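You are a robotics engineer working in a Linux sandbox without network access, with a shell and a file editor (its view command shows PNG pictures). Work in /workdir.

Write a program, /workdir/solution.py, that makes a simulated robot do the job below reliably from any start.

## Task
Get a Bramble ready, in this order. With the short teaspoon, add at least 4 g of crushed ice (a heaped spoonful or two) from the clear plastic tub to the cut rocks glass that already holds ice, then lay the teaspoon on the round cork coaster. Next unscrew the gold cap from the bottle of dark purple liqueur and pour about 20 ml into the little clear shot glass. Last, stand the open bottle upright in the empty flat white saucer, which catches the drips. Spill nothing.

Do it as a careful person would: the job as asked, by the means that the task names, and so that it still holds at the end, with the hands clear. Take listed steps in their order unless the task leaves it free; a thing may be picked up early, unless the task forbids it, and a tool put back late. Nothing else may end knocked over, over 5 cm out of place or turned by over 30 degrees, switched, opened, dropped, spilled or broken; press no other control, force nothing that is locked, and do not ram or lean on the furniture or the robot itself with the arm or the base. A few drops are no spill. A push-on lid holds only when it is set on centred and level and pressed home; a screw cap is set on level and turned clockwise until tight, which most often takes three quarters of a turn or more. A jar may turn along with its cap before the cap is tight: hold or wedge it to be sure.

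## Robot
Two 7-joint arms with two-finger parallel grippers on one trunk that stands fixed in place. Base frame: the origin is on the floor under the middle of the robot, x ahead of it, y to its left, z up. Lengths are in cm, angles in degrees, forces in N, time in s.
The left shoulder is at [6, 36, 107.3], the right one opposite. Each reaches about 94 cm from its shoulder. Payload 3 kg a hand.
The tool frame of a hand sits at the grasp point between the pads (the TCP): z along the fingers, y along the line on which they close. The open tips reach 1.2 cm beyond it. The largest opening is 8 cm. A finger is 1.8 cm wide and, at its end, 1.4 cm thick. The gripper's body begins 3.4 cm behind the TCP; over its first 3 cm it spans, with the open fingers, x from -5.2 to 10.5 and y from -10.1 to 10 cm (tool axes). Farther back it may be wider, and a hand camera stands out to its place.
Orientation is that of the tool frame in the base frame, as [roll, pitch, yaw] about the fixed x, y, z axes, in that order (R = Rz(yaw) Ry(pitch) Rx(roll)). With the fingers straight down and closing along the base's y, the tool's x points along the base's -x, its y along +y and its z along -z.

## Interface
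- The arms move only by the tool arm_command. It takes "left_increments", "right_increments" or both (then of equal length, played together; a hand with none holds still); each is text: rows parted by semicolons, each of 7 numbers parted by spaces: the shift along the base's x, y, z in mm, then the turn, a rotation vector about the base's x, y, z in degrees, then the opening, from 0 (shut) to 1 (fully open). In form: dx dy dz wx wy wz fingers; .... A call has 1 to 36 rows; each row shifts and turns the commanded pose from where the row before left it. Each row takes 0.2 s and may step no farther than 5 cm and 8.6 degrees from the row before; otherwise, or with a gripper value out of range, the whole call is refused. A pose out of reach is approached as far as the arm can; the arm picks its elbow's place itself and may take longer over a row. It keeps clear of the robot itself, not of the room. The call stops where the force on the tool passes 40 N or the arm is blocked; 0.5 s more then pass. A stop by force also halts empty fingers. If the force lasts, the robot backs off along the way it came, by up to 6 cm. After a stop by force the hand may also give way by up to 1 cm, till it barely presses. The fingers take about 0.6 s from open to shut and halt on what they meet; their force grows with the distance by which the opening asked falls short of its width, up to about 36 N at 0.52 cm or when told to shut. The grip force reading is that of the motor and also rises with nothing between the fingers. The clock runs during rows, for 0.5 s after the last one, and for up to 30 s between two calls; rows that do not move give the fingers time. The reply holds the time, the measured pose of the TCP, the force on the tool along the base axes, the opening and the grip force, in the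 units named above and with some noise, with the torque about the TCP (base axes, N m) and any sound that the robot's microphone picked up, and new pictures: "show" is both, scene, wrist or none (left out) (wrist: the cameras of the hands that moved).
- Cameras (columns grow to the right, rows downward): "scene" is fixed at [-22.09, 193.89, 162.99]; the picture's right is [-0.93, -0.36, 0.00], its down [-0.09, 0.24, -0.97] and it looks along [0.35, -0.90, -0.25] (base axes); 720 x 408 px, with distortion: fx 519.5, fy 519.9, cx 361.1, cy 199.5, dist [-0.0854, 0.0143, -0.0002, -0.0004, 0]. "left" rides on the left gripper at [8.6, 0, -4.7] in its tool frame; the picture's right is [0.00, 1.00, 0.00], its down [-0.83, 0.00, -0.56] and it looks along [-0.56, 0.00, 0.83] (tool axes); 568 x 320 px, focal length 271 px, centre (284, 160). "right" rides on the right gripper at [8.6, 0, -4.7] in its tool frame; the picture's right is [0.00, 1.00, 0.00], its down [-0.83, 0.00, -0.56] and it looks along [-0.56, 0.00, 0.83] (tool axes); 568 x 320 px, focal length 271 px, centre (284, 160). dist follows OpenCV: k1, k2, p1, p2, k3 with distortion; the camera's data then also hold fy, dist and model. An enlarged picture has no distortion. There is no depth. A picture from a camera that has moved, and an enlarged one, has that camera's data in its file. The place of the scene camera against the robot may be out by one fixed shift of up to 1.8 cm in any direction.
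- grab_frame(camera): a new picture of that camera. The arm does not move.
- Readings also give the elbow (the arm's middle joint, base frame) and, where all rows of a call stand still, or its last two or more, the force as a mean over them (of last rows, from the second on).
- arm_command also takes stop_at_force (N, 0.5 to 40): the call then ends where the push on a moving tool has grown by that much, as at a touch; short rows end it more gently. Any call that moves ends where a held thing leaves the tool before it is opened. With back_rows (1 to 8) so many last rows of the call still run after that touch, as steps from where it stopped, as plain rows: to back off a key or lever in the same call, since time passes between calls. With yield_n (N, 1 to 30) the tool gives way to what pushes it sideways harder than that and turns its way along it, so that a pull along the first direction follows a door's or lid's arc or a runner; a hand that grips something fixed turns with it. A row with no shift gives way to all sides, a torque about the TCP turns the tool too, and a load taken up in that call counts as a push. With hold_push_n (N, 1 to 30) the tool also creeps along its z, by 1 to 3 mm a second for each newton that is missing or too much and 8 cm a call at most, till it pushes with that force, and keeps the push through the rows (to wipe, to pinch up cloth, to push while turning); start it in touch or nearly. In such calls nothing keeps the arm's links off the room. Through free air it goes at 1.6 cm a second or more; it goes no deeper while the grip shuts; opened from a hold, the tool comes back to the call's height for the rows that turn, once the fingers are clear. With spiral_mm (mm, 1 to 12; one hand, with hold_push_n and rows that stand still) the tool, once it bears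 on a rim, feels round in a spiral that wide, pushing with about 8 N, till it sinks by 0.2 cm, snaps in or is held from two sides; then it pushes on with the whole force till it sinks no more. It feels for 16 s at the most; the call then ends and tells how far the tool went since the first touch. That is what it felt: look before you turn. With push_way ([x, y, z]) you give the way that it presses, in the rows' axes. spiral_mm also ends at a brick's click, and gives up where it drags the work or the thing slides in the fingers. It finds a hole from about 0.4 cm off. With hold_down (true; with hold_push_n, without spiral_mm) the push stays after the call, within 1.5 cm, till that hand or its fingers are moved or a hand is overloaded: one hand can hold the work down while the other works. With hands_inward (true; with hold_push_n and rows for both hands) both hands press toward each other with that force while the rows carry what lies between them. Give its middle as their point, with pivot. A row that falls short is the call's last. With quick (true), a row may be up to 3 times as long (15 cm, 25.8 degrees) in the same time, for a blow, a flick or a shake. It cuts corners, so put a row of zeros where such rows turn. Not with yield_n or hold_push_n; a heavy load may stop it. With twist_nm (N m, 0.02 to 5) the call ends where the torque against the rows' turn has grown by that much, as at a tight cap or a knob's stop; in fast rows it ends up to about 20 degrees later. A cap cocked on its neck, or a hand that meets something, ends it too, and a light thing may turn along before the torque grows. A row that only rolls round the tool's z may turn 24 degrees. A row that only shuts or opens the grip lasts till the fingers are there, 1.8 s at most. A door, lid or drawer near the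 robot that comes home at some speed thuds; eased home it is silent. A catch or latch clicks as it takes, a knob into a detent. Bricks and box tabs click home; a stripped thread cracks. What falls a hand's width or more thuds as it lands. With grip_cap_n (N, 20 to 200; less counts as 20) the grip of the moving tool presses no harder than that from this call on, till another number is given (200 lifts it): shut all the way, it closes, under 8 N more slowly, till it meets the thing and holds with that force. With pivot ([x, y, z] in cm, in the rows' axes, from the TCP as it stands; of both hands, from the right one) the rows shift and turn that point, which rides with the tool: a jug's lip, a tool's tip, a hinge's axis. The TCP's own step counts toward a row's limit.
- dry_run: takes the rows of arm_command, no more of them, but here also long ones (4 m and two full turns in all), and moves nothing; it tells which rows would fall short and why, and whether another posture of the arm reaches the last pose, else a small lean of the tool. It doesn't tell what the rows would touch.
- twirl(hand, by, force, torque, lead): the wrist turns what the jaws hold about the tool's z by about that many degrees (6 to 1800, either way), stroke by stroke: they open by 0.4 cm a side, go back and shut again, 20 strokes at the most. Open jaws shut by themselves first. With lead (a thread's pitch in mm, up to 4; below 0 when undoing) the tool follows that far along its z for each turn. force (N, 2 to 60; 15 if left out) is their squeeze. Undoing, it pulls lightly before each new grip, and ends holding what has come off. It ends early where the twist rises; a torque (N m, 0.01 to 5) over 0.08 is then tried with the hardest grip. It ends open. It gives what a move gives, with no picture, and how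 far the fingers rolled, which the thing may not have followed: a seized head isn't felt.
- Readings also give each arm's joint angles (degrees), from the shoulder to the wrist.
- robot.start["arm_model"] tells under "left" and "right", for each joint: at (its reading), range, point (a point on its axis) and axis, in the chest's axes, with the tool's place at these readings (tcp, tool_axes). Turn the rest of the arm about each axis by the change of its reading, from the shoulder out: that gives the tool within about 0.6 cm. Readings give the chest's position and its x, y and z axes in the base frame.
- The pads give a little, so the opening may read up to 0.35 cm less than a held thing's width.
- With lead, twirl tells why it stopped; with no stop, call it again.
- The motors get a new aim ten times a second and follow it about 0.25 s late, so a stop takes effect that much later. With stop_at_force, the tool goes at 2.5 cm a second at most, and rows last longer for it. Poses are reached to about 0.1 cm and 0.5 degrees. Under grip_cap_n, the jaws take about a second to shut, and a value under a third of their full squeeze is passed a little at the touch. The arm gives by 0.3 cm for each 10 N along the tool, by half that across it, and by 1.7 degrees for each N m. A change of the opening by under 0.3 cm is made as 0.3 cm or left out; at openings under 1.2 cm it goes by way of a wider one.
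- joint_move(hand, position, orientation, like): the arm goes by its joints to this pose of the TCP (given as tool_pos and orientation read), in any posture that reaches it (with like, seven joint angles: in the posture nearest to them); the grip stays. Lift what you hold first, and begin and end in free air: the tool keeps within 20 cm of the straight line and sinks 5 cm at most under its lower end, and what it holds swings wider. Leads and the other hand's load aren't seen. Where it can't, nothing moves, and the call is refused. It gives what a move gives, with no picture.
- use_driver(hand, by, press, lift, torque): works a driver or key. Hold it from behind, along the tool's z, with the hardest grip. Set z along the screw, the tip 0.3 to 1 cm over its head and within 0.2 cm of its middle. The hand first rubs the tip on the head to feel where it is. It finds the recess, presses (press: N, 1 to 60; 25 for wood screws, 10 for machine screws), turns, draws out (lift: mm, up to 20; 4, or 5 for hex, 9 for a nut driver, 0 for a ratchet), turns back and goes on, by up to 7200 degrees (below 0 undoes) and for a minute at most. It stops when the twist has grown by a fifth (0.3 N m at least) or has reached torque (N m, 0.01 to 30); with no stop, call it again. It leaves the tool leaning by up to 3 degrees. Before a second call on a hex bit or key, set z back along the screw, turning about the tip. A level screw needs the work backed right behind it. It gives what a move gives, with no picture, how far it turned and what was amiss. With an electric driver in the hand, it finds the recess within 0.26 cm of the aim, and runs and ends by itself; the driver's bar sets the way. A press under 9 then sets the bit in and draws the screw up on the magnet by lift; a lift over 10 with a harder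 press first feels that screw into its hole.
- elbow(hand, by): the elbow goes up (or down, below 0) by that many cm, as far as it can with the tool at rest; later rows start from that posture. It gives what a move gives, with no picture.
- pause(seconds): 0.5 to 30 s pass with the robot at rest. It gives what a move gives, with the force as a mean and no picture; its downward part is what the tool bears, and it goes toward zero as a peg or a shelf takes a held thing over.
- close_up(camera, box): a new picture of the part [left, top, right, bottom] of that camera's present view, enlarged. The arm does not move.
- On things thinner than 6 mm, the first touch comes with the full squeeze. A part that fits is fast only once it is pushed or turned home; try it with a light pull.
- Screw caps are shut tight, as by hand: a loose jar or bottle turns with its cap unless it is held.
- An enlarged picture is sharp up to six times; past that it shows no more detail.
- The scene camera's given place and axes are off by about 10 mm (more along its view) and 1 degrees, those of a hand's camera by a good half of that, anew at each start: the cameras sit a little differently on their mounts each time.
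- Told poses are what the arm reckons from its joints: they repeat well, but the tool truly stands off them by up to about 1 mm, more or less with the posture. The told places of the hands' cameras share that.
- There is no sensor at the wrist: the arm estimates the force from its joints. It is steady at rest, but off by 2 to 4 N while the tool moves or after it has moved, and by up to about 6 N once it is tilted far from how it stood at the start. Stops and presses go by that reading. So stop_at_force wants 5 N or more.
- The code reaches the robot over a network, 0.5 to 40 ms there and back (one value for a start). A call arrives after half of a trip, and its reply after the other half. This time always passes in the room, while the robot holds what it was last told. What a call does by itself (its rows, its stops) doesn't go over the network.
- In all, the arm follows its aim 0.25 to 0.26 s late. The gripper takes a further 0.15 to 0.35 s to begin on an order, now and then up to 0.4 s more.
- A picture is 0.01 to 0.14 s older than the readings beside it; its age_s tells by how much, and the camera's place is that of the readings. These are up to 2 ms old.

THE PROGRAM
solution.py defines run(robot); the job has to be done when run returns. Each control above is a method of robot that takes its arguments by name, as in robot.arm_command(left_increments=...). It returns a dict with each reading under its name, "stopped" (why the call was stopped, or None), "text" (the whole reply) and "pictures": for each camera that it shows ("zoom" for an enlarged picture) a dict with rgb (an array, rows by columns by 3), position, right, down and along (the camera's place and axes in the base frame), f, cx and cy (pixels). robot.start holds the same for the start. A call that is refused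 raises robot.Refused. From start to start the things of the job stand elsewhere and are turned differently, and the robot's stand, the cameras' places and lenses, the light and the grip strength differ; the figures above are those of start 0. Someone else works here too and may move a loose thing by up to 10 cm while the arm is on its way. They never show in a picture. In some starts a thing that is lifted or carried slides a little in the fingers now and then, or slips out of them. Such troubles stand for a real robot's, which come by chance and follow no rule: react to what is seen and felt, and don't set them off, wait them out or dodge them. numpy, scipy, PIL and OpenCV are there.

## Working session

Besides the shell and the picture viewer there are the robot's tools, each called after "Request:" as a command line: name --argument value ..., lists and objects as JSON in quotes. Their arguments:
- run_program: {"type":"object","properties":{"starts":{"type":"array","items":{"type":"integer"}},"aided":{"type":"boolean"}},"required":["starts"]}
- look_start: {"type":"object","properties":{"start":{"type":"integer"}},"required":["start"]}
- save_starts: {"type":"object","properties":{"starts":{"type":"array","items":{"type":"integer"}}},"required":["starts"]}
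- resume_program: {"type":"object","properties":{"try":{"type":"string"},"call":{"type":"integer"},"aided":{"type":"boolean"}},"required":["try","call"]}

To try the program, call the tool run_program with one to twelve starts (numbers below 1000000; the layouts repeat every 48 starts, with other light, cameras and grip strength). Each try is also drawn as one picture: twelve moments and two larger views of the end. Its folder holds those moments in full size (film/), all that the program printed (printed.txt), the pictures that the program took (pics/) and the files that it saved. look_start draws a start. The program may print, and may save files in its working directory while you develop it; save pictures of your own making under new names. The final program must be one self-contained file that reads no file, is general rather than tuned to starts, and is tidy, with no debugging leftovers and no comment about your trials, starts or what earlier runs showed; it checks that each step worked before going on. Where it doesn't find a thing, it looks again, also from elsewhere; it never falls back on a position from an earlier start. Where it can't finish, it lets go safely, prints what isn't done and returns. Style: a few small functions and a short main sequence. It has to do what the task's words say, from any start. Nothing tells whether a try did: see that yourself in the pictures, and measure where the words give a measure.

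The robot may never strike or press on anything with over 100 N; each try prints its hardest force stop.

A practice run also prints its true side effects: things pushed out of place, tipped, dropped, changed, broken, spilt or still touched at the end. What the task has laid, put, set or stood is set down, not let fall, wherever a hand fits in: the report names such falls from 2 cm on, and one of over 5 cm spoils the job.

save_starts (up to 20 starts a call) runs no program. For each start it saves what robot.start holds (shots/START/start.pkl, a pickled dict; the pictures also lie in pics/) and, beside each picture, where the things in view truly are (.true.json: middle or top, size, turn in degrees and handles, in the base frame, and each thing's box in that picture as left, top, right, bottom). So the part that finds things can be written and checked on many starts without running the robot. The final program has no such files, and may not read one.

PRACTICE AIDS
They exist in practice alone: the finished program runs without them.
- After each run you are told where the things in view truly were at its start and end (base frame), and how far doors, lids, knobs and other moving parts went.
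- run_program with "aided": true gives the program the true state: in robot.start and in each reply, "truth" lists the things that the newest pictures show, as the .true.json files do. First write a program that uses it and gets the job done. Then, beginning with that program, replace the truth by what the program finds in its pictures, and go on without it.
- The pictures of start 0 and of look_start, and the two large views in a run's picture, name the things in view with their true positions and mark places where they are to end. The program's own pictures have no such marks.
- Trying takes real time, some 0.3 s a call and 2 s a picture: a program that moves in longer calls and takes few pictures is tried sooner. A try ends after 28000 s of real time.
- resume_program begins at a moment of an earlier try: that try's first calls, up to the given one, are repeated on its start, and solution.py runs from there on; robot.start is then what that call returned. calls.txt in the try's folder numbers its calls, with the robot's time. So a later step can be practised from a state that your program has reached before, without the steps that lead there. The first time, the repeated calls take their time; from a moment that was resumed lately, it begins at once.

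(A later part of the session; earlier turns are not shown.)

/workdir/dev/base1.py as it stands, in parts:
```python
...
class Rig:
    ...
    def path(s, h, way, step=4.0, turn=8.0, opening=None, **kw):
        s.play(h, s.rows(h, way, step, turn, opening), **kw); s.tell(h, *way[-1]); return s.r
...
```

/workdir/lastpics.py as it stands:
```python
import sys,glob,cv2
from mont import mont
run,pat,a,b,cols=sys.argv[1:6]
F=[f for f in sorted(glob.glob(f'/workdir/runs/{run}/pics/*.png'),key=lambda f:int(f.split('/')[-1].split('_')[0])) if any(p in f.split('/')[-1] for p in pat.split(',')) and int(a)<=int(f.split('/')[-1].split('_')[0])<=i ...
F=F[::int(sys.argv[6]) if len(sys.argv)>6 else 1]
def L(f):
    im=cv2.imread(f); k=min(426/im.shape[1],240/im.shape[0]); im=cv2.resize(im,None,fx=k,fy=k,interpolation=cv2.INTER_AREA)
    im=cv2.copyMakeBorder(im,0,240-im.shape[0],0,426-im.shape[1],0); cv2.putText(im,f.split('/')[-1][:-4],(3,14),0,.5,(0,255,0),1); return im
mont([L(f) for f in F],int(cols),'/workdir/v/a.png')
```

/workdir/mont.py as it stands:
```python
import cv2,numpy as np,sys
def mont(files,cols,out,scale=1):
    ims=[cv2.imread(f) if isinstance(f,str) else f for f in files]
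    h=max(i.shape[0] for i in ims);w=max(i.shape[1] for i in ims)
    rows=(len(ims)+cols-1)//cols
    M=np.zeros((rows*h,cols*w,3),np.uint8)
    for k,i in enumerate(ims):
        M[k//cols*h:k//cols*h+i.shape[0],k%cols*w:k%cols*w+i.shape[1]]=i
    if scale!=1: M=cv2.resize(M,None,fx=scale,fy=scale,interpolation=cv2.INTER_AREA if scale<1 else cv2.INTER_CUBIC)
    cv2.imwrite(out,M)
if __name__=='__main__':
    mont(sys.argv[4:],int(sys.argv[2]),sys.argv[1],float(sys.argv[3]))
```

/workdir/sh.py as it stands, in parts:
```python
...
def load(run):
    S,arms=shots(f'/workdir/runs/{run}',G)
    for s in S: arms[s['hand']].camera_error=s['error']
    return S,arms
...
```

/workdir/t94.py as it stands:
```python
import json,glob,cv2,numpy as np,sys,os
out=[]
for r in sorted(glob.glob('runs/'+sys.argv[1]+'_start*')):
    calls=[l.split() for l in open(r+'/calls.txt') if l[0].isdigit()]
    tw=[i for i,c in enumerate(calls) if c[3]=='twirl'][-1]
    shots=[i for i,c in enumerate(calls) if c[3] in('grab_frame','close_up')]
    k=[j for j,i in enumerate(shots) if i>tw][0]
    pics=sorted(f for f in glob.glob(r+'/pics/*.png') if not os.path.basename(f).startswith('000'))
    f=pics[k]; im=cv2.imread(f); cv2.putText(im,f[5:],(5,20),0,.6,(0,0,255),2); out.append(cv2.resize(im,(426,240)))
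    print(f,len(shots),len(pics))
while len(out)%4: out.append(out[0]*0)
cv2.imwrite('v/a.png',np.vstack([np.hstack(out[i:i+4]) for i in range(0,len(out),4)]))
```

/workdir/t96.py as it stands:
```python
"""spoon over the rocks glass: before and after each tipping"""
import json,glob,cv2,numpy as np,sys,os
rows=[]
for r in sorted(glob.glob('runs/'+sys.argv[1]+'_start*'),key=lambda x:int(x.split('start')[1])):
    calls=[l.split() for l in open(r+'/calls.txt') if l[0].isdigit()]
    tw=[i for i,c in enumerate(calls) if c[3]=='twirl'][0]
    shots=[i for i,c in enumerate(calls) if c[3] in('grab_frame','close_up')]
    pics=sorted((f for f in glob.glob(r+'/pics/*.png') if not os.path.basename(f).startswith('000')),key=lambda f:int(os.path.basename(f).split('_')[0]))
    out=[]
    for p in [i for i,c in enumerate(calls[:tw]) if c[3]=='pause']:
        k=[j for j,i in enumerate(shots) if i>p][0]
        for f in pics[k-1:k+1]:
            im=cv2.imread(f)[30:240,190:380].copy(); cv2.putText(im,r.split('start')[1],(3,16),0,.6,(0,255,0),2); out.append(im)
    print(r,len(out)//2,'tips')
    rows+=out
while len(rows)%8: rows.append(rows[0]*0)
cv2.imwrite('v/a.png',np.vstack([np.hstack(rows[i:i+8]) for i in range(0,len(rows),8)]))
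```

View /workdir/v/b.png

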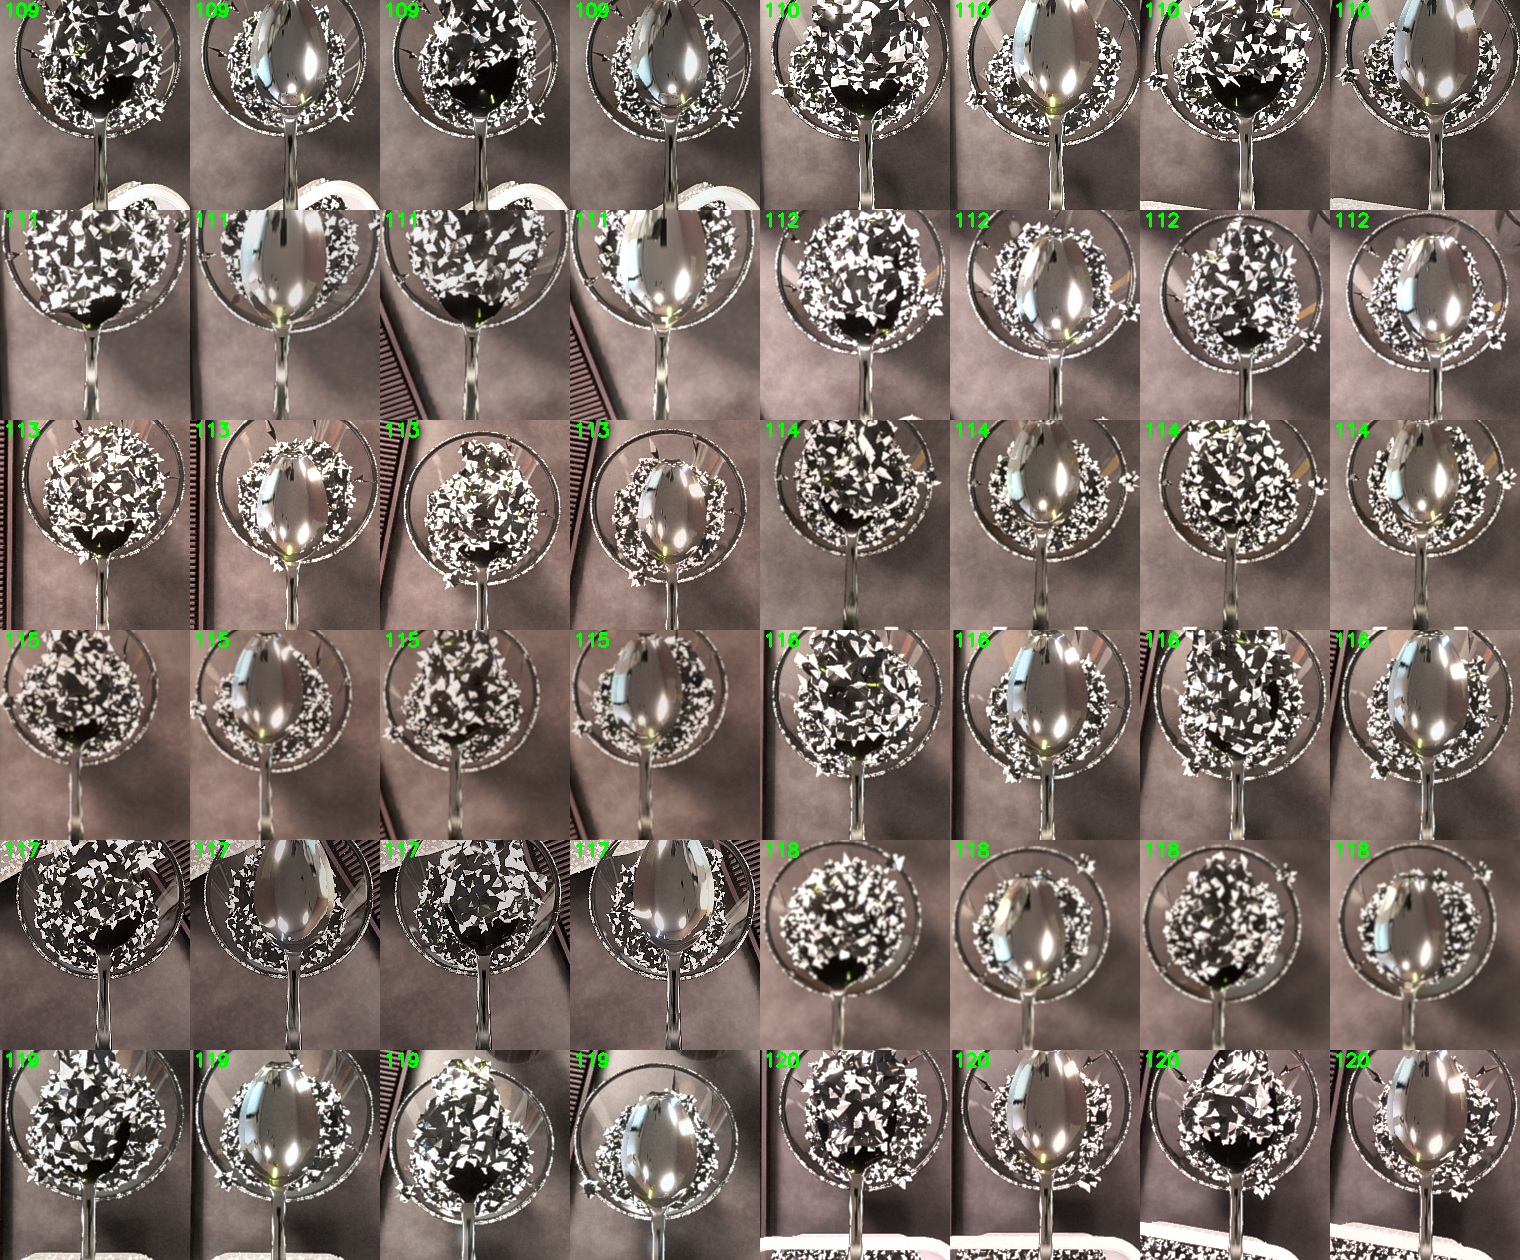

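View /workdir/v/c.png

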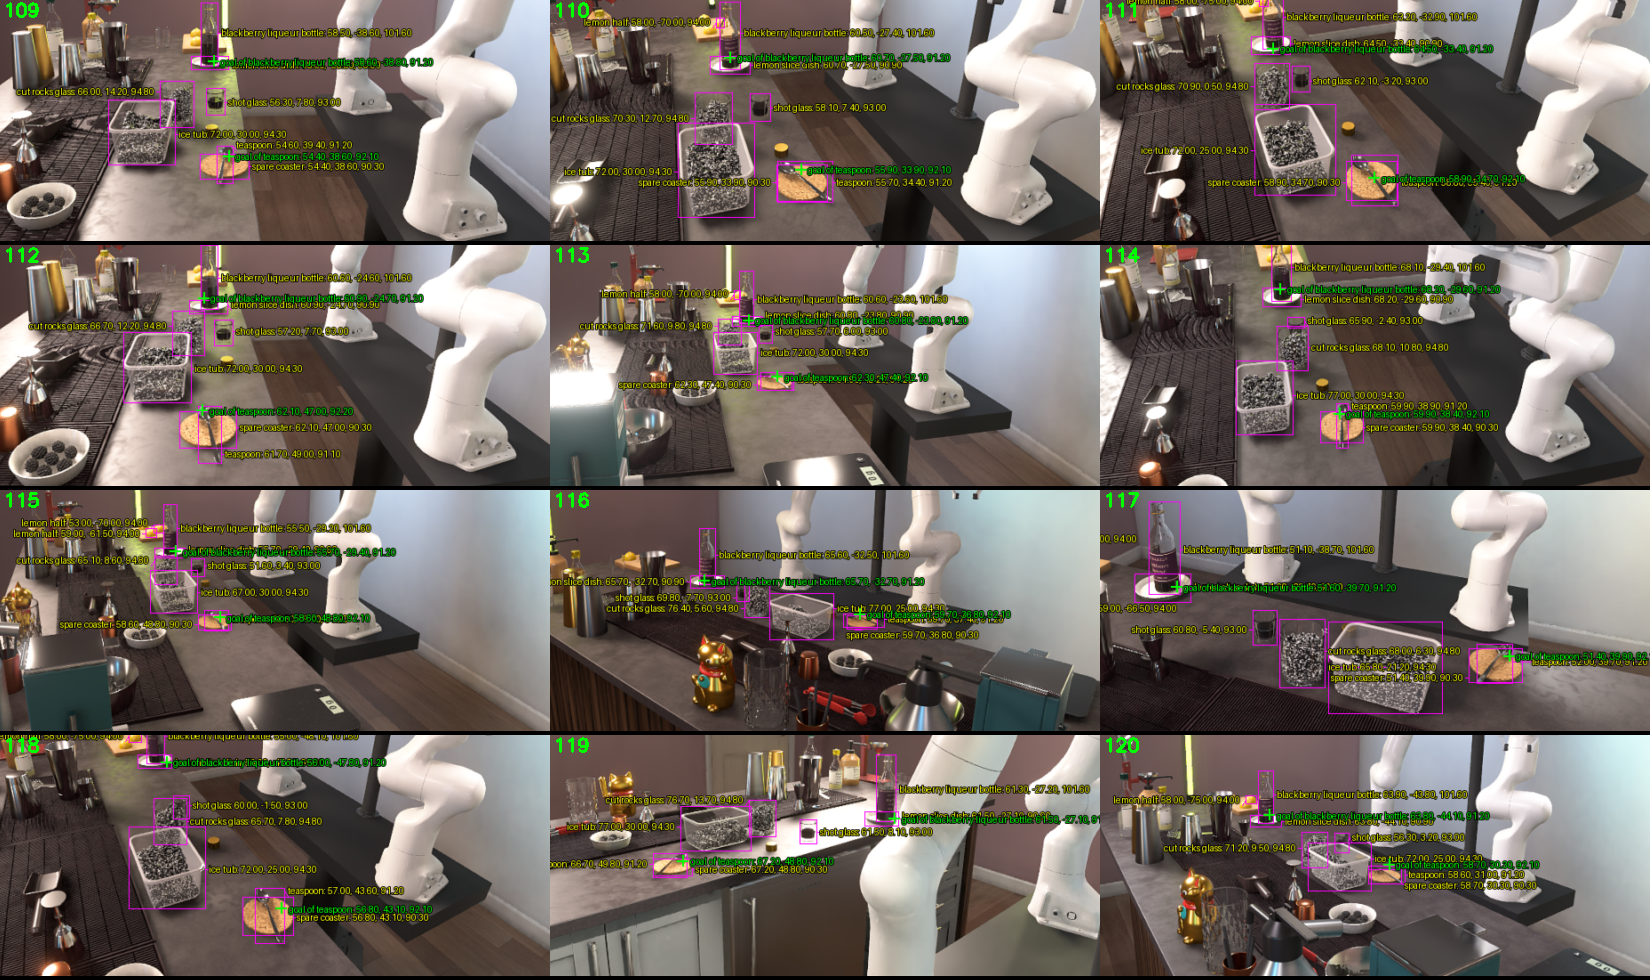

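View /workdir/v/a.png

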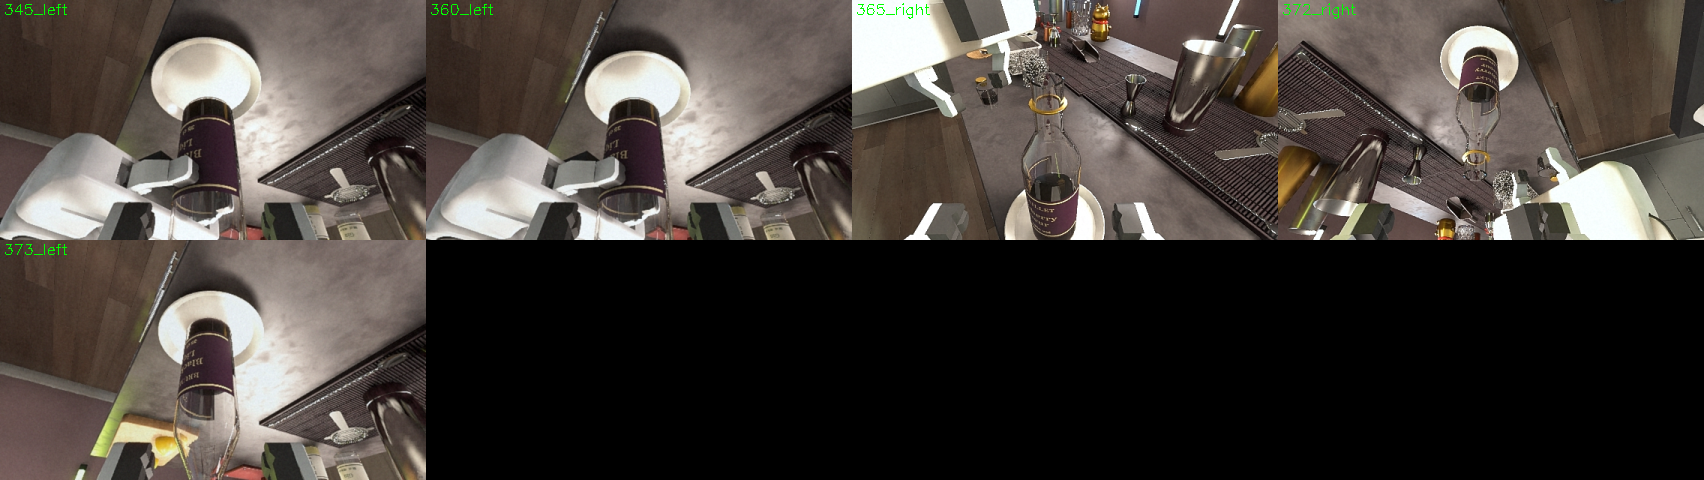

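```bash
cd /workdir && cat > t97.py <<'E'
import json,glob,cv2,numpy as np,os
G={109:(66.0,14.2),110:(70.3,12.7),114:(68.1,10.8),118:(65.7,7.8)}
out=[]
for k,g in G.items():
    n=0
    for f in sorted(glob.glob(f'runs/061_start{k}/pics/0[0-3]*_[lr]*.png')):
        d=json.load(open(f[:-4]+'.json')); A=np.array([d['right'],d['down'],d['along']]); s=A@(np.array([*g,96])-d['position'])
        if s[2]<5: continue
        u,v=d['cx']+d['f']*s[0]/s[2],d['cy']+d['f']*s[1]/s[2]; h=d['f']*8/s[2]
        if h<u<568-h and h*.7<v<250 and n<4:
            M=np.float32([[150/h,0,150-150*u/h],[0,150/h,150-150*v/h]]); im=cv2.warpAffine(cv2.imread(f),M,(300,300),flags=cv2.INTER_CUBIC)
            cv2.putText(im,f'{k} '+os.path.basename(f),(3,16),0,.5,(0,255,0),1); out.append(im); n+=1
while len(out)%5: out.append(out[0]*0)
cv2.imwrite('v/a.png',np.vstack([np.hstack(out[i:i+5]) for i in range(0,len(out),5)]))
E
python3 t97.py
```

```text
(no output)
```

View /workdir/v/a.png

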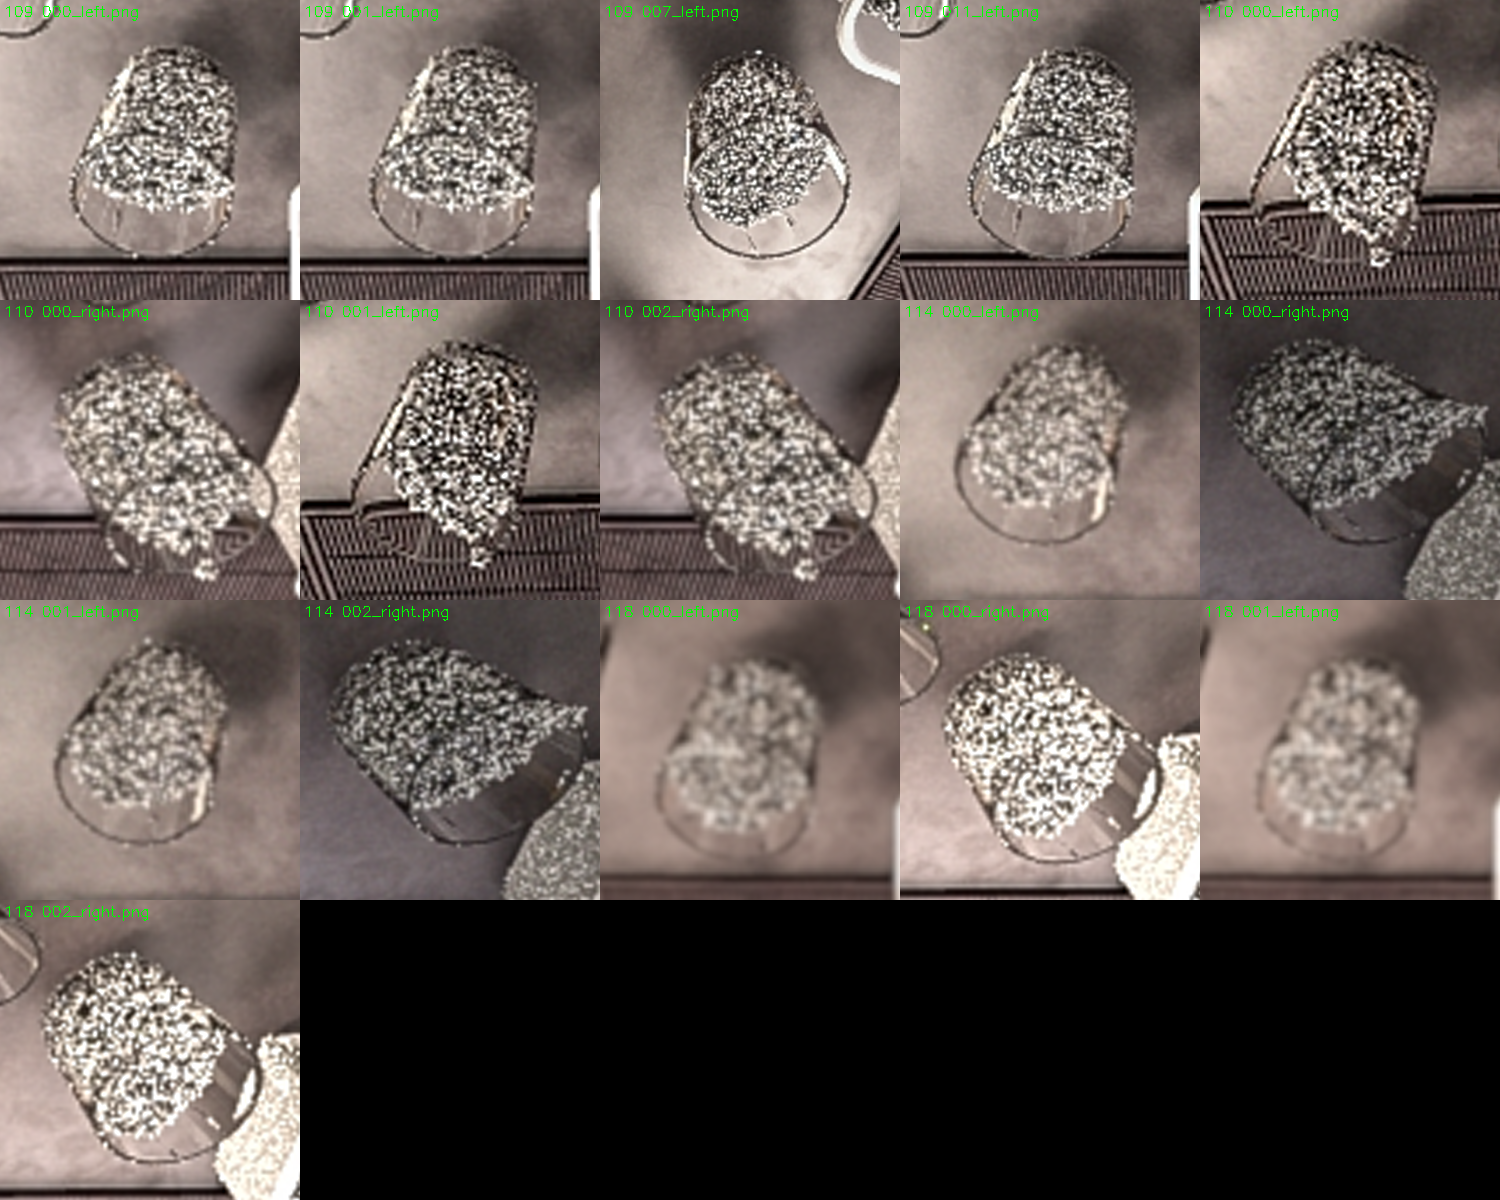

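Request:
run_program --starts '[121,122,123,124,125,126,127,128,129,130,131,132]'

```text
start 121: the program ran to its end; ended at 390 s after 318 calls; force stops 0; side effects: none; picture: runs/062_start121/film.png
truly, at the start (base frame, cm): teaspoon middle [51.4, 19.1, 90.7], turned 41.0 degrees; ice tub middle [67.0, 25.0, 94.3], turned 90.0 degrees; cut rocks glass middle [66.2, 0.0, 94.8], turned -11.0 degrees; spare coaster middle [52.8, 40.5, 90.3], turned -68.0 degrees; blackberry liqueur bottle middle [48.3, -18.4, 101.1], turned -109.0 degrees; shot glass middle [55.5, -3.3, 93.0], turned -80.0 degrees; lemon slice dish middle [58.3, -33.6, 90.9], turned -50.0 degrees; lid middle [48.3, -18.4, 111.6], turned -109.0 degrees
truly, at the end (base frame, cm): teaspoon middle [52.6, 41.2, 91.2], turned -80.0 degrees; ice tub middle [67.0, 25.0, 94.3], turned 90.0 degrees; cut rocks glass middle [66.2, 0.0, 94.8], turned -11.0 degrees; spare coaster middle [52.8, 40.5, 90.3], turned -68.0 degrees; blackberry liqueur bottle middle [58.0, -33.5, 101.6], turned -138.0 degrees; shot glass middle [55.5, -3.3, 93.0], turned -80.0 degrees; lemon slice dish middle [58.3, -33.6, 90.9], turned -50.0 degrees; lemon half middle [53.0, -75.0, 94.0], turned 140.0 degrees; lemon half middle [59.0, -66.5, 94.0], turned -170.0 degrees
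truly, parts that move: top bar drawer unit drawer slides from 0 (shut) to 475 (open) mm: 0 at the start, 0 to 0 on the way, 0 at the end
Done: the ice is in, and 20 ml are poured.

start 122: the program ran to its end; ended at 439 s after 345 calls; force stops 0; side effects: none; picture: runs/062_start122/film.png
truly, at the start (base frame, cm): teaspoon middle [57.1, 19.9, 90.7], turned 122.0 degrees; ice tub middle [72.0, 25.0, 94.3], turned 90.0 degrees; cut rocks glass middle [68.0, 7.9, 94.8], turned 7.0 degrees; spare coaster middle [57.0, 43.8, 90.3], turned -33.0 degrees; blackberry liqueur bottle middle [67.5, -12.5, 101.1], turned 168.0 degrees; shot glass middle [58.4, 3.0, 93.0], turned 11.0 degrees; lemon slice dish middle [61.1, -31.0, 90.9], turned -21.0 degrees; lid middle [67.5, -12.5, 111.6], turned 168.0 degrees
truly, at the end (base frame, cm): teaspoon middle [57.0, 44.2, 91.2], turned -100.0 degrees; ice tub middle [72.0, 25.0, 94.3], turned 90.0 degrees; cut rocks glass middle [68.0, 7.9, 94.8], turned 7.0 degrees; spare coaster middle [57.0, 43.8, 90.3], turned -33.0 degrees; blackberry liqueur bottle middle [61.2, -31.1, 101.6], turned -164.0 degrees; shot glass middle [58.4, 3.0, 93.0], turned 11.0 degrees; lemon slice dish middle [61.1, -31.0, 90.9], turned -21.0 degrees; lemon half middle [58.0, -75.0, 94.0], turned 140.0 degrees
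Done: the ice is in, and 21 ml are poured.

start 123: the program ran to its end; ended at 395 s after 323 calls; force stops 0; side effects: none; picture: runs/062_start123/film.png
truly, at the start (base frame, cm): teaspoon middle [55.3, 13.8, 90.7], turned 54.0 degrees; ice tub middle [72.0, 20.0, 94.3], turned 90.0 degrees; cut rocks glass middle [72.3, 1.0, 94.8], turned 69.0 degrees; spare coaster middle [57.2, 28.9, 90.3], turned -41.0 degrees; blackberry liqueur bottle middle [74.2, -17.5, 101.1], turned -5.0 degrees; shot glass middle [62.9, -14.5, 93.0], turned -22.0 degrees; lemon slice dish middle [63.7, -35.7, 90.9], turned 14.0 degrees; lid middle [74.2, -17.5, 111.6], turned -5.0 degrees; steel shaker middle [89.5, -32.5, 99.8], turned 90.0 degrees
truly, at the end (base frame, cm): teaspoon middle [57.2, 29.5, 91.2], turned -80.0 degrees; ice tub middle [72.0, 20.0, 94.3], turned 90.0 degrees; cut rocks glass middle [72.3, 1.0, 94.8], turned 69.0 degrees; spare coaster middle [57.2, 28.9, 90.3], turned -41.0 degrees; blackberry liqueur bottle middle [63.5, -35.6, 101.6], turned 19.0 degrees; shot glass middle [62.9, -14.5, 93.0], turned -22.0 degrees; lemon slice dish middle [63.7, -35.7, 90.9], turned 14.0 degrees
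Done: the ice is in, and 20 ml are poured.

start 124: the program ran to its end; ended at 421 s after 331 calls; force stops 0; side effects: none; picture: runs/062_start124/film.png
truly, at the start (base frame, cm): teaspoon middle [54.4, 19.9, 90.7], turned -174.0 degrees; ice tub middle [72.0, 25.0, 94.3], turned 90.0 degrees; cut rocks glass middle [71.9, 8.7, 94.8], turned -6.0 degrees; spare coaster middle [55.1, 39.5, 90.3], turned -136.0 degrees; blackberry liqueur bottle middle [51.7, -0.2, 101.1], turned -74.0 degrees; shot glass middle [66.0, -4.6, 93.0], turned -16.0 degrees; lemon slice dish middle [62.5, -38.2, 90.9], turned -128.0 degrees; lid middle [51.7, -0.2, 111.6], turned -74.0 degrees
truly, at the end (base frame, cm): teaspoon middle [55.0, 40.3, 91.2], turned -80.0 degrees; ice tub middle [72.0, 25.0, 94.3], turned 90.0 degrees; cut rocks glass middle [71.9, 8.7, 94.8], turned -6.0 degrees; spare coaster middle [55.1, 39.4, 90.3], turned -136.0 degrees; blackberry liqueur bottle middle [62.2, -38.4, 101.6], turned -120.0 degrees; shot glass middle [66.0, -4.6, 93.0], turned -16.0 degrees; lemon slice dish middle [62.5, -38.2, 90.9], turned -128.0 degrees; lemon half middle [58.0, -75.0, 94.0], turned 140.0 degrees
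Done: the ice is in, and 19 ml are poured.

start 125: the program ran to its end; ended at 372 s after 306 calls; force stops 0; side effects: none; picture: runs/062_start125/film.png
truly, at the start (base frame, cm): teaspoon middle [46.3, 34.2, 90.7], turned -75.0 degrees; ice tub middle [67.0, 30.0, 94.3], turned 90.0 degrees; cut rocks glass middle [65.6, 9.2, 94.8], turned 153.0 degrees; spare coaster middle [58.7, 49.4, 90.3], turned -173.0 degrees; blackberry liqueur bottle middle [67.6, -15.9, 101.1], turned 131.0 degrees; shot glass middle [50.6, 2.7, 93.0], turned -29.0 degrees; lemon slice dish middle [60.5, -31.5, 90.9], turned 67.0 degrees; lid middle [67.6, -15.9, 111.6], turned 131.0 degrees
truly, at the end (base frame, cm): teaspoon middle [58.6, 50.1, 91.2], turned -80.0 degrees; ice tub middle [67.0, 30.0, 94.3], turned 90.0 degrees; cut rocks glass middle [65.6, 9.2, 94.8], turned 153.0 degrees; spare coaster middle [58.7, 49.4, 90.3], turned -173.0 degrees; blackberry liqueur bottle middle [60.2, -31.6, 101.6], turned 112.0 degrees; shot glass middle [50.6, 2.7, 93.0], turned -29.0 degrees; lemon slice dish middle [60.5, -31.5, 90.9], turned 67.0 degrees; lemon half middle [53.0, -70.0, 94.0], turned 140.0 degrees; lemon half middle [59.0, -61.5, 94.0], turned -170.0 degrees
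truly, parts that move: top bar drawer unit drawer slides from 0 (shut) to 475 (open) mm: 0 at the start, 0 to 0 on the way, 0 at the end
Done: the ice is in, and 20 ml are poured.

start 126: the program ran to its end; ended at 393 s after 318 calls; force stops 0; side effects: none; picture: runs/062_start126/film.png
truly, at the start (base frame, cm): teaspoon middle [55.2, 20.6, 90.7], turned 23.0 degrees; ice tub middle [72.0, 25.0, 94.3], turned 90.0 degrees; cut rocks glass middle [62.5, 4.8, 94.8], turned -118.0 degrees; spare coaster middle [56.5, 33.7, 90.3], turned 89.0 degrees; blackberry liqueur bottle middle [71.6, -17.5, 101.1], turned 7.0 degrees; shot glass middle [60.0, -5.0, 93.0], turned 90.0 degrees; lemon slice dish middle [58.7, -31.9, 90.9], turned -160.0 degrees; lid middle [71.6, -17.5, 111.6], turned 7.0 degrees
truly, at the end (base frame, cm): teaspoon middle [56.7, 34.4, 91.2], turned -101.0 degrees; ice tub middle [72.0, 25.0, 94.3], turned 90.0 degrees; cut rocks glass middle [62.5, 4.8, 94.8], turned -118.0 degrees; spare coaster middle [56.5, 33.7, 90.3], turned 89.0 degrees; blackberry liqueur bottle middle [58.7, -31.6, 101.6], turned -4.0 degrees; shot glass middle [60.0, -5.0, 93.0], turned 90.0 degrees; lemon slice dish middle [58.7, -31.9, 90.9], turned -160.0 degrees; lemon half middle [58.0, -75.0, 94.0], turned 140.0 degrees
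truly, parts that move: top bar drawer unit drawer slides from 0 (shut) to 475 (open) mm: 0 at the start, 0 to 0 on the way, 0 at the end
Done: the ice is in, and 19 ml are poured.

start 127: the program ran to its end; ended at 401 s after 309 calls; force stops 0; side effects: none; picture: runs/062_start127/film.png
truly, at the start (base frame, cm): teaspoon middle [53.2, 21.5, 90.7], turned 67.0 degrees; ice tub middle [72.0, 25.0, 94.3], turned 90.0 degrees; cut rocks glass middle [66.3, 9.6, 94.8], turned -88.0 degrees; spare coaster middle [56.0, 40.7, 90.3], turned 37.0 degrees; blackberry liqueur bottle middle [52.0, -1.5, 101.1], turned 156.0 degrees; shot glass middle [61.5, -6.9, 93.0], turned -102.0 degrees; lemon slice dish middle [69.1, -36.4, 90.9], turned -61.0 degrees; lid middle [52.0, -1.5, 111.6], turned 156.0 degrees
truly, at the end (base frame, cm): teaspoon middle [56.0, 41.2, 91.2], turned -100.0 degrees; ice tub middle [72.0, 25.0, 94.3], turned 90.0 degrees; cut rocks glass middle [66.3, 9.6, 94.8], turned -88.0 degrees; spare coaster middle [56.0, 40.7, 90.3], turned 37.0 degrees; blackberry liqueur bottle middle [69.3, -36.4, 101.6], turned 179.0 degrees; shot glass middle [61.5, -6.9, 93.0], turned -102.0 degrees; lemon slice dish middle [69.1, -36.4, 90.9], turned -61.0 degrees; lemon half middle [58.0, -75.0, 94.0], turned 140.0 degrees
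truly, parts that move: right glass cupboard door turns from 0 (shut) to 108 (open) degrees: 0 at the start, 0 to 0 on the way, 0 at the end; top bar drawer unit drawer slides from 0 (shut) to 475 (open) mm: 0 at the start, 0 to 0 on the way, 0 at the end
Done: the ice is in, and 18 ml are poured.

start 128: the program ran to its end; ended at 468 s after 349 calls; force stops 0; side effects: none; picture: runs/062_start128/film.png
truly, at the start (base frame, cm): teaspoon middle [60.5, 10.2, 90.7], turned -127.0 degrees; ice tub middle [77.0, 20.0, 94.3], turned 90.0 degrees; cut rocks glass middle [73.3, -7.0, 94.8], turned 6.0 degrees; spare coaster middle [60.5, 25.2, 90.3], turned -117.0 degrees; blackberry liqueur bottle middle [64.2, -18.9, 101.1], turned 63.0 degrees; shot glass middle [63.0, -11.0, 93.0], turned 90.0 degrees; lemon slice dish middle [71.7, -38.2, 90.9], turned -158.0 degrees; lid middle [64.2, -18.9, 111.6], turned 63.0 degrees
truly, at the end (base frame, cm): teaspoon middle [60.4, 25.9, 91.2], turned -80.0 degrees; ice tub middle [77.0, 20.0, 94.3], turned 90.0 degrees; cut rocks glass middle [73.3, -7.0, 94.8], turned 6.0 degrees; spare coaster middle [60.5, 25.2, 90.3], turned -118.0 degrees; blackberry liqueur bottle middle [71.7, -38.4, 101.6], turned 40.0 degrees; shot glass middle [63.0, -11.0, 93.0], turned 90.0 degrees; lemon slice dish middle [71.7, -38.2, 90.9], turned -158.0 degrees
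truly, parts that move: top bar drawer unit drawer slides from 0 (shut) to 475 (open) mm: 0 at the start, 0 to 0 on the way, 0 at the end
Done: the ice is in, and 20 ml are poured.

start 129: the program ran to its end; ended at 433 s after 336 calls; force stops 0; side effects: none; picture: runs/062_start129/film.png
truly, at the start (base frame, cm): teaspoon middle [51.5, 22.4, 90.7], turned 167.0 degrees; ice tub middle [67.0, 25.0, 94.3], turned 90.0 degrees; cut rocks glass middle [54.9, 7.8, 94.8], turned 40.0 degrees; spare coaster middle [49.6, 34.5, 90.3], turned -47.0 degrees; blackberry liqueur bottle middle [67.9, -30.9, 101.1], turned -175.0 degrees; shot glass middle [51.8, -6.4, 93.0], turned -152.0 degrees; lemon slice dish middle [54.1, -34.7, 90.9], turned 78.0 degrees; lid middle [67.9, -30.9, 111.6], turned -175.0 degrees
truly, at the end (base frame, cm): teaspoon middle [50.1, 34.1, 91.2], turned 140.0 degrees; ice tub middle [67.0, 25.0, 94.3], turned 90.0 degrees; cut rocks glass middle [54.9, 7.8, 94.8], turned 40.0 degrees; spare coaster middle [49.6, 34.6, 90.3], turned -47.0 degrees; blackberry liqueur bottle middle [53.7, -34.9, 101.6], turned -173.0 degrees; shot glass middle [51.8, -6.4, 93.0], turned -152.0 degrees; lemon slice dish middle [54.1, -34.7, 90.9], turned 78.0 degrees; lemon half middle [53.0, -75.0, 94.0], turned 140.0 degrees; lemon half middle [59.0, -66.5, 94.0], turned -170.0 degrees
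truly, parts that move: top bar drawer unit drawer slides from 0 (shut) to 475 (open) mm: 0 at the start, 0 to 0 on the way, 0 at the end
Done: the ice is in, and 19 ml are poured.

start 130: the program ran to its end; ended at 397 s after 327 calls; force stops 0; side effects: none; picture: runs/062_start130/film.png
truly, at the start (base frame, cm): teaspoon middle [57.8, 10.5, 90.7], turned 99.0 degrees; ice tub middle [77.0, 25.0, 94.3], turned 90.0 degrees; cut rocks glass middle [76.5, 5.0, 94.8], turned 131.0 degrees; spare coaster middle [60.0, 27.6, 90.3], turned -64.0 degrees; blackberry liqueur bottle middle [71.8, -15.6, 101.1], turned -93.0 degrees; shot glass middle [71.5, -6.0, 93.0], turned -67.0 degrees; lemon slice dish middle [66.4, -30.4, 90.9], turned 126.0 degrees; lid middle [71.8, -15.6, 111.6], turned -93.0 degrees
truly, at the end (base frame, cm): teaspoon middle [60.0, 28.3, 91.2], turned -80.0 degrees; ice tub middle [77.0, 25.0, 94.3], turned 90.0 degrees; cut rocks glass middle [76.5, 5.0, 94.8], turned 131.0 degrees; spare coaster middle [60.0, 27.6, 90.3], turned -64.0 degrees; blackberry liqueur bottle middle [66.4, -30.4, 101.6], turned -98.0 degrees; shot glass middle [71.5, -6.0, 93.0], turned -67.0 degrees; lemon slice dish middle [66.4, -30.4, 90.9], turned 126.0 degrees
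truly, parts that move: top bar drawer unit drawer slides from 0 (shut) to 475 (open) mm: 0 at the start, 0 to 0 on the way, 0 at the end
Done: the ice is in, and 20 ml are poured.

start 131: the program ran to its end; ended at 505 s after 351 calls; force stops 0; side effects: none; picture: runs/062_start131/film.png
truly, at the start (base frame, cm): teaspoon middle [56.3, 19.0, 90.7], turned -140.0 degrees; ice tub middle [72.0, 25.0, 94.3], turned 90.0 degrees; cut rocks glass middle [71.8, -0.7, 94.8], turned 54.0 degrees; spare coaster middle [56.5, 40.0, 90.3], turned 80.0 degrees; blackberry liqueur bottle middle [74.0, -35.6, 101.1], turned -44.0 degrees; shot glass middle [58.1, -3.2, 93.0], turned -65.0 degrees; lemon slice dish middle [59.0, -38.5, 90.9], turned 84.0 degrees; lid middle [74.0, -35.6, 111.6], turned -44.0 degrees
truly, at the end (base frame, cm): teaspoon middle [56.3, 40.6, 91.2], turned -80.0 degrees; ice tub middle [72.0, 25.0, 94.3], turned 90.0 degrees; cut rocks glass middle [71.8, -0.7, 94.8], turned 54.0 degrees; spare coaster middle [56.5, 40.0, 90.3], turned 80.0 degrees; blackberry liqueur bottle middle [59.1, -38.2, 101.6], turned -47.0 degrees; shot glass middle [58.1, -3.2, 93.0], turned -65.0 degrees; lemon slice dish middle [59.0, -38.5, 90.9], turned 84.0 degrees; lemon half middle [58.0, -75.0, 94.0], turned 140.0 degrees
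truly, parts that move: right glass cupboard door turns from 0 (shut) to 108 (open) degrees: 0 at the start, 0 to 0 on the way, 0 at the end; top bar drawer unit drawer slides from 0 (shut) to 475 (open) mm: 0 at the start, 0 to 0 on the way, 0 at the end
Setback: the cap does not come off.
Done: the ice is in, and 22 ml are poured.

start 132: the program ran to its end; ended at 510 s after 394 calls; force stops 0; side effects: none; picture: runs/062_start132/film.png
truly, at the start (base frame, cm): teaspoon middle [59.0, 23.0, 90.7], turned 127.0 degrees; ice tub middle [77.0, 25.0, 94.3], turned 90.0 degrees; cut rocks glass middle [72.6, 6.8, 94.8], turned 146.0 degrees; spare coaster middle [65.5, 44.5, 90.3], turned 166.0 degrees; blackberry liqueur bottle middle [60.4, 6.2, 101.1], turned 131.0 degrees; shot glass middle [61.6, -6.4, 93.0], turned -74.0 degrees; lemon slice dish middle [64.6, -37.3, 90.9], turned -155.0 degrees; lid middle [60.4, 6.2, 111.6], turned 131.0 degrees
truly, at the end (base frame, cm): teaspoon middle [64.7, 45.8, 91.2], turned -61.0 degrees; ice tub middle [77.0, 25.0, 94.3], turned 90.0 degrees; cut rocks glass middle [72.6, 6.8, 94.8], turned 146.0 degrees; spare coaster middle [65.5, 44.5, 90.3], turned 166.0 degrees; blackberry liqueur bottle middle [64.9, -37.5, 101.6], turned 125.0 degrees; shot glass middle [61.6, -6.4, 93.0], turned -74.0 degrees; lemon slice dish middle [64.6, -37.3, 90.9], turned -155.0 degrees
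truly, parts that move: right glass cupboard door turns from 0 (shut) to 108 (open) degrees: 0 at the start, 0 to 0 on the way, 0 at the end; top bar drawer unit drawer slides from 0 (shut) to 475 (open) mm: 0 at the start, 0 to 0 on the way, 0 at the end
Setback: the bottle has slid in the fingers.
Done: the ice is in, and 20 ml are poured.
```

```bash
cd /workdir && python3 t94.py 062 >/dev/null && cp v/a.png v/b.png && python3 level.py 062; cp v/a.png v/c.png; n=$(grep -n twirl runs/062_start131/calls.txt | head -1 | cut -d: -f1); sed -n "$((n-3)),$((n+45))p" runs/062_start131/calls.txt | awk '{printf "%s:%s:%s ", $1,$2,$4}'; echo; ls runs/062_start131/pics | grep png | tr '\n' ' ' | cut -c450-1000; python3 lastpics.py 062_start131 left,right 205 300 4; cp v/a.png v/d.png; python3 t96.py 062 | tr '\n' ';'
```

```text
121 dz 0.20 fit 0.71 [ 3.7  5.1  6.9 10.2 13.  15.4 17.1 18.8 19.7] ['20']
122 dz -0.02 fit 0.72 [ 9.1 11.  11.  11.8 12.6 15.8 17.1 20.1 20.6] ['21']
123 dz 0.29 fit 0.73 [12.2 13.8 14.2 15.  15.4 15.8 17.1 19.2 20.1] ['20']
124 dz -0.20 fit 0.75 [ 0.   1.6  5.1  8.7 11.  12.6 14.6 15.8 16.3] ['19']
125 dz 0.00 fit 0.65 [ 2.3  5.8  7.2  9.1 12.2 14.6 16.7 18.8 20.1] ['20']
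126 dz -0.73 fit 0.69 [ 4.   7.6  9.1 11.4 13.4 15.  16.7 17.5 16.7] ['19']
127 dz -0.22 fit 0.69 [ 7.6  4.   8.3 11.  12.6 14.6 16.7 17.9 18.4] ['18']
128 dz -0.87 fit 0.71 [ 9.8 13.  13.8 16.3 16.7 17.5 17.9 18.8 20.1] ['20']
129 dz -0.16 fit 0.78 [ 4.7  9.1 11.4 13.4 15.8 17.1 18.8 21.  22.3] ['19']
130 dz -0.27 fit 0.75 [ 1.6  5.1  6.1  8.3 12.2 14.2 16.7 18.4 19.2] ['20']
131 dz 0.20 fit 0.81 [ 7.6 10.6 12.6 14.2 15.  15.8 18.4 21.  22.8] ['22']
132 dz -0.67 fit 0.70 [ 1.6  3.   5.4  9.5 13.  15.  16.7 18.8 19.2] ['20']
164:240.1:grab_frame 165:241.3:arm_command 166:245.4:arm_command 167:278.9:twirl 168:280.0:arm_command 169:280.7:arm_command 170:282.4:arm_command 171:283.6:arm_command 172:284.7:arm_command 173:284.8:dry_run 174:286.3:arm_command 175:289.3:joint_move 176:289.3:dry_run 177:290.1:arm_command 178:290.9:joint_move 179:290.9:dry_run 180:291.6:arm_command 181:293.2:dry_run 182:294.7:arm_command 183:296.4:arm_command 184:300.0:arm_command 185:300.7:arm_command 186:301.4:arm_command 187:304.6:joint_move 188:304.6:dry_run 189:306.1:arm_command 190:306.1:grab_frame 191:308.5:arm_command 192:308.5:grab_frame 193:309.7:arm_command 194:313.8:arm_command 195:347.3:twirl 196:348.4:arm_command 197:349.2:arm_command 198:350.8:arm_command 199:353.0:arm_command 200:353.7:dry_run 201:361.4:arm_command 202:362.1:arm_command 203:363.3:arm_command 204:366.1:arm_command 205:367.7:arm_command 206:369.6:arm_command 207:370.8:arm_command 208:373.7:arm_command 209:375.2:arm_command 210:376.8:arm_command 211:377.9:arm_command 212:378.8:arm_command 
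 175_right.png 189_left.png 191_left.png 219_left.png 221_left.png 245_left.png 266_left.png 267_zoom.png 276_zoom.png 278_zoom.png 279_zoom.png 281_zoom.png 283_zoom.png 285_zoom.png 287_zoom.png 289_zoom.png 291_zoom.png 293_zoom.png 295_zoom.png 298_zoom.png 300_zoom.png 302_zoom.png 304_zoom.png 306_zoom.png 308_zoom.png 310_zoom.png 312_zoom.png 314_zoom.png 316_zoom.png 318_zoom.png 320_zoom.png 322_zoom.png 324_zoom.png 326_zoom.png 328_zoom.png 330_zoom.png 332_zoom.png 334_zoom.png 336_zoom.png 338_zoom.png 340_zoom.png 342_zoom.png 344
runs/062_start121 2 tips;runs/062_start122 2 tips;runs/062_start123 2 tips;runs/062_start124 2 tips;runs/062_start125 2 tips;runs/062_start126 2 tips;runs/062_start127 2 tips;runs/062_start128 2 tips;runs/062_start129 2 tips;runs/062_start130 2 tips;runs/062_start131 1 tips;runs/062_start132 3 tips;
```

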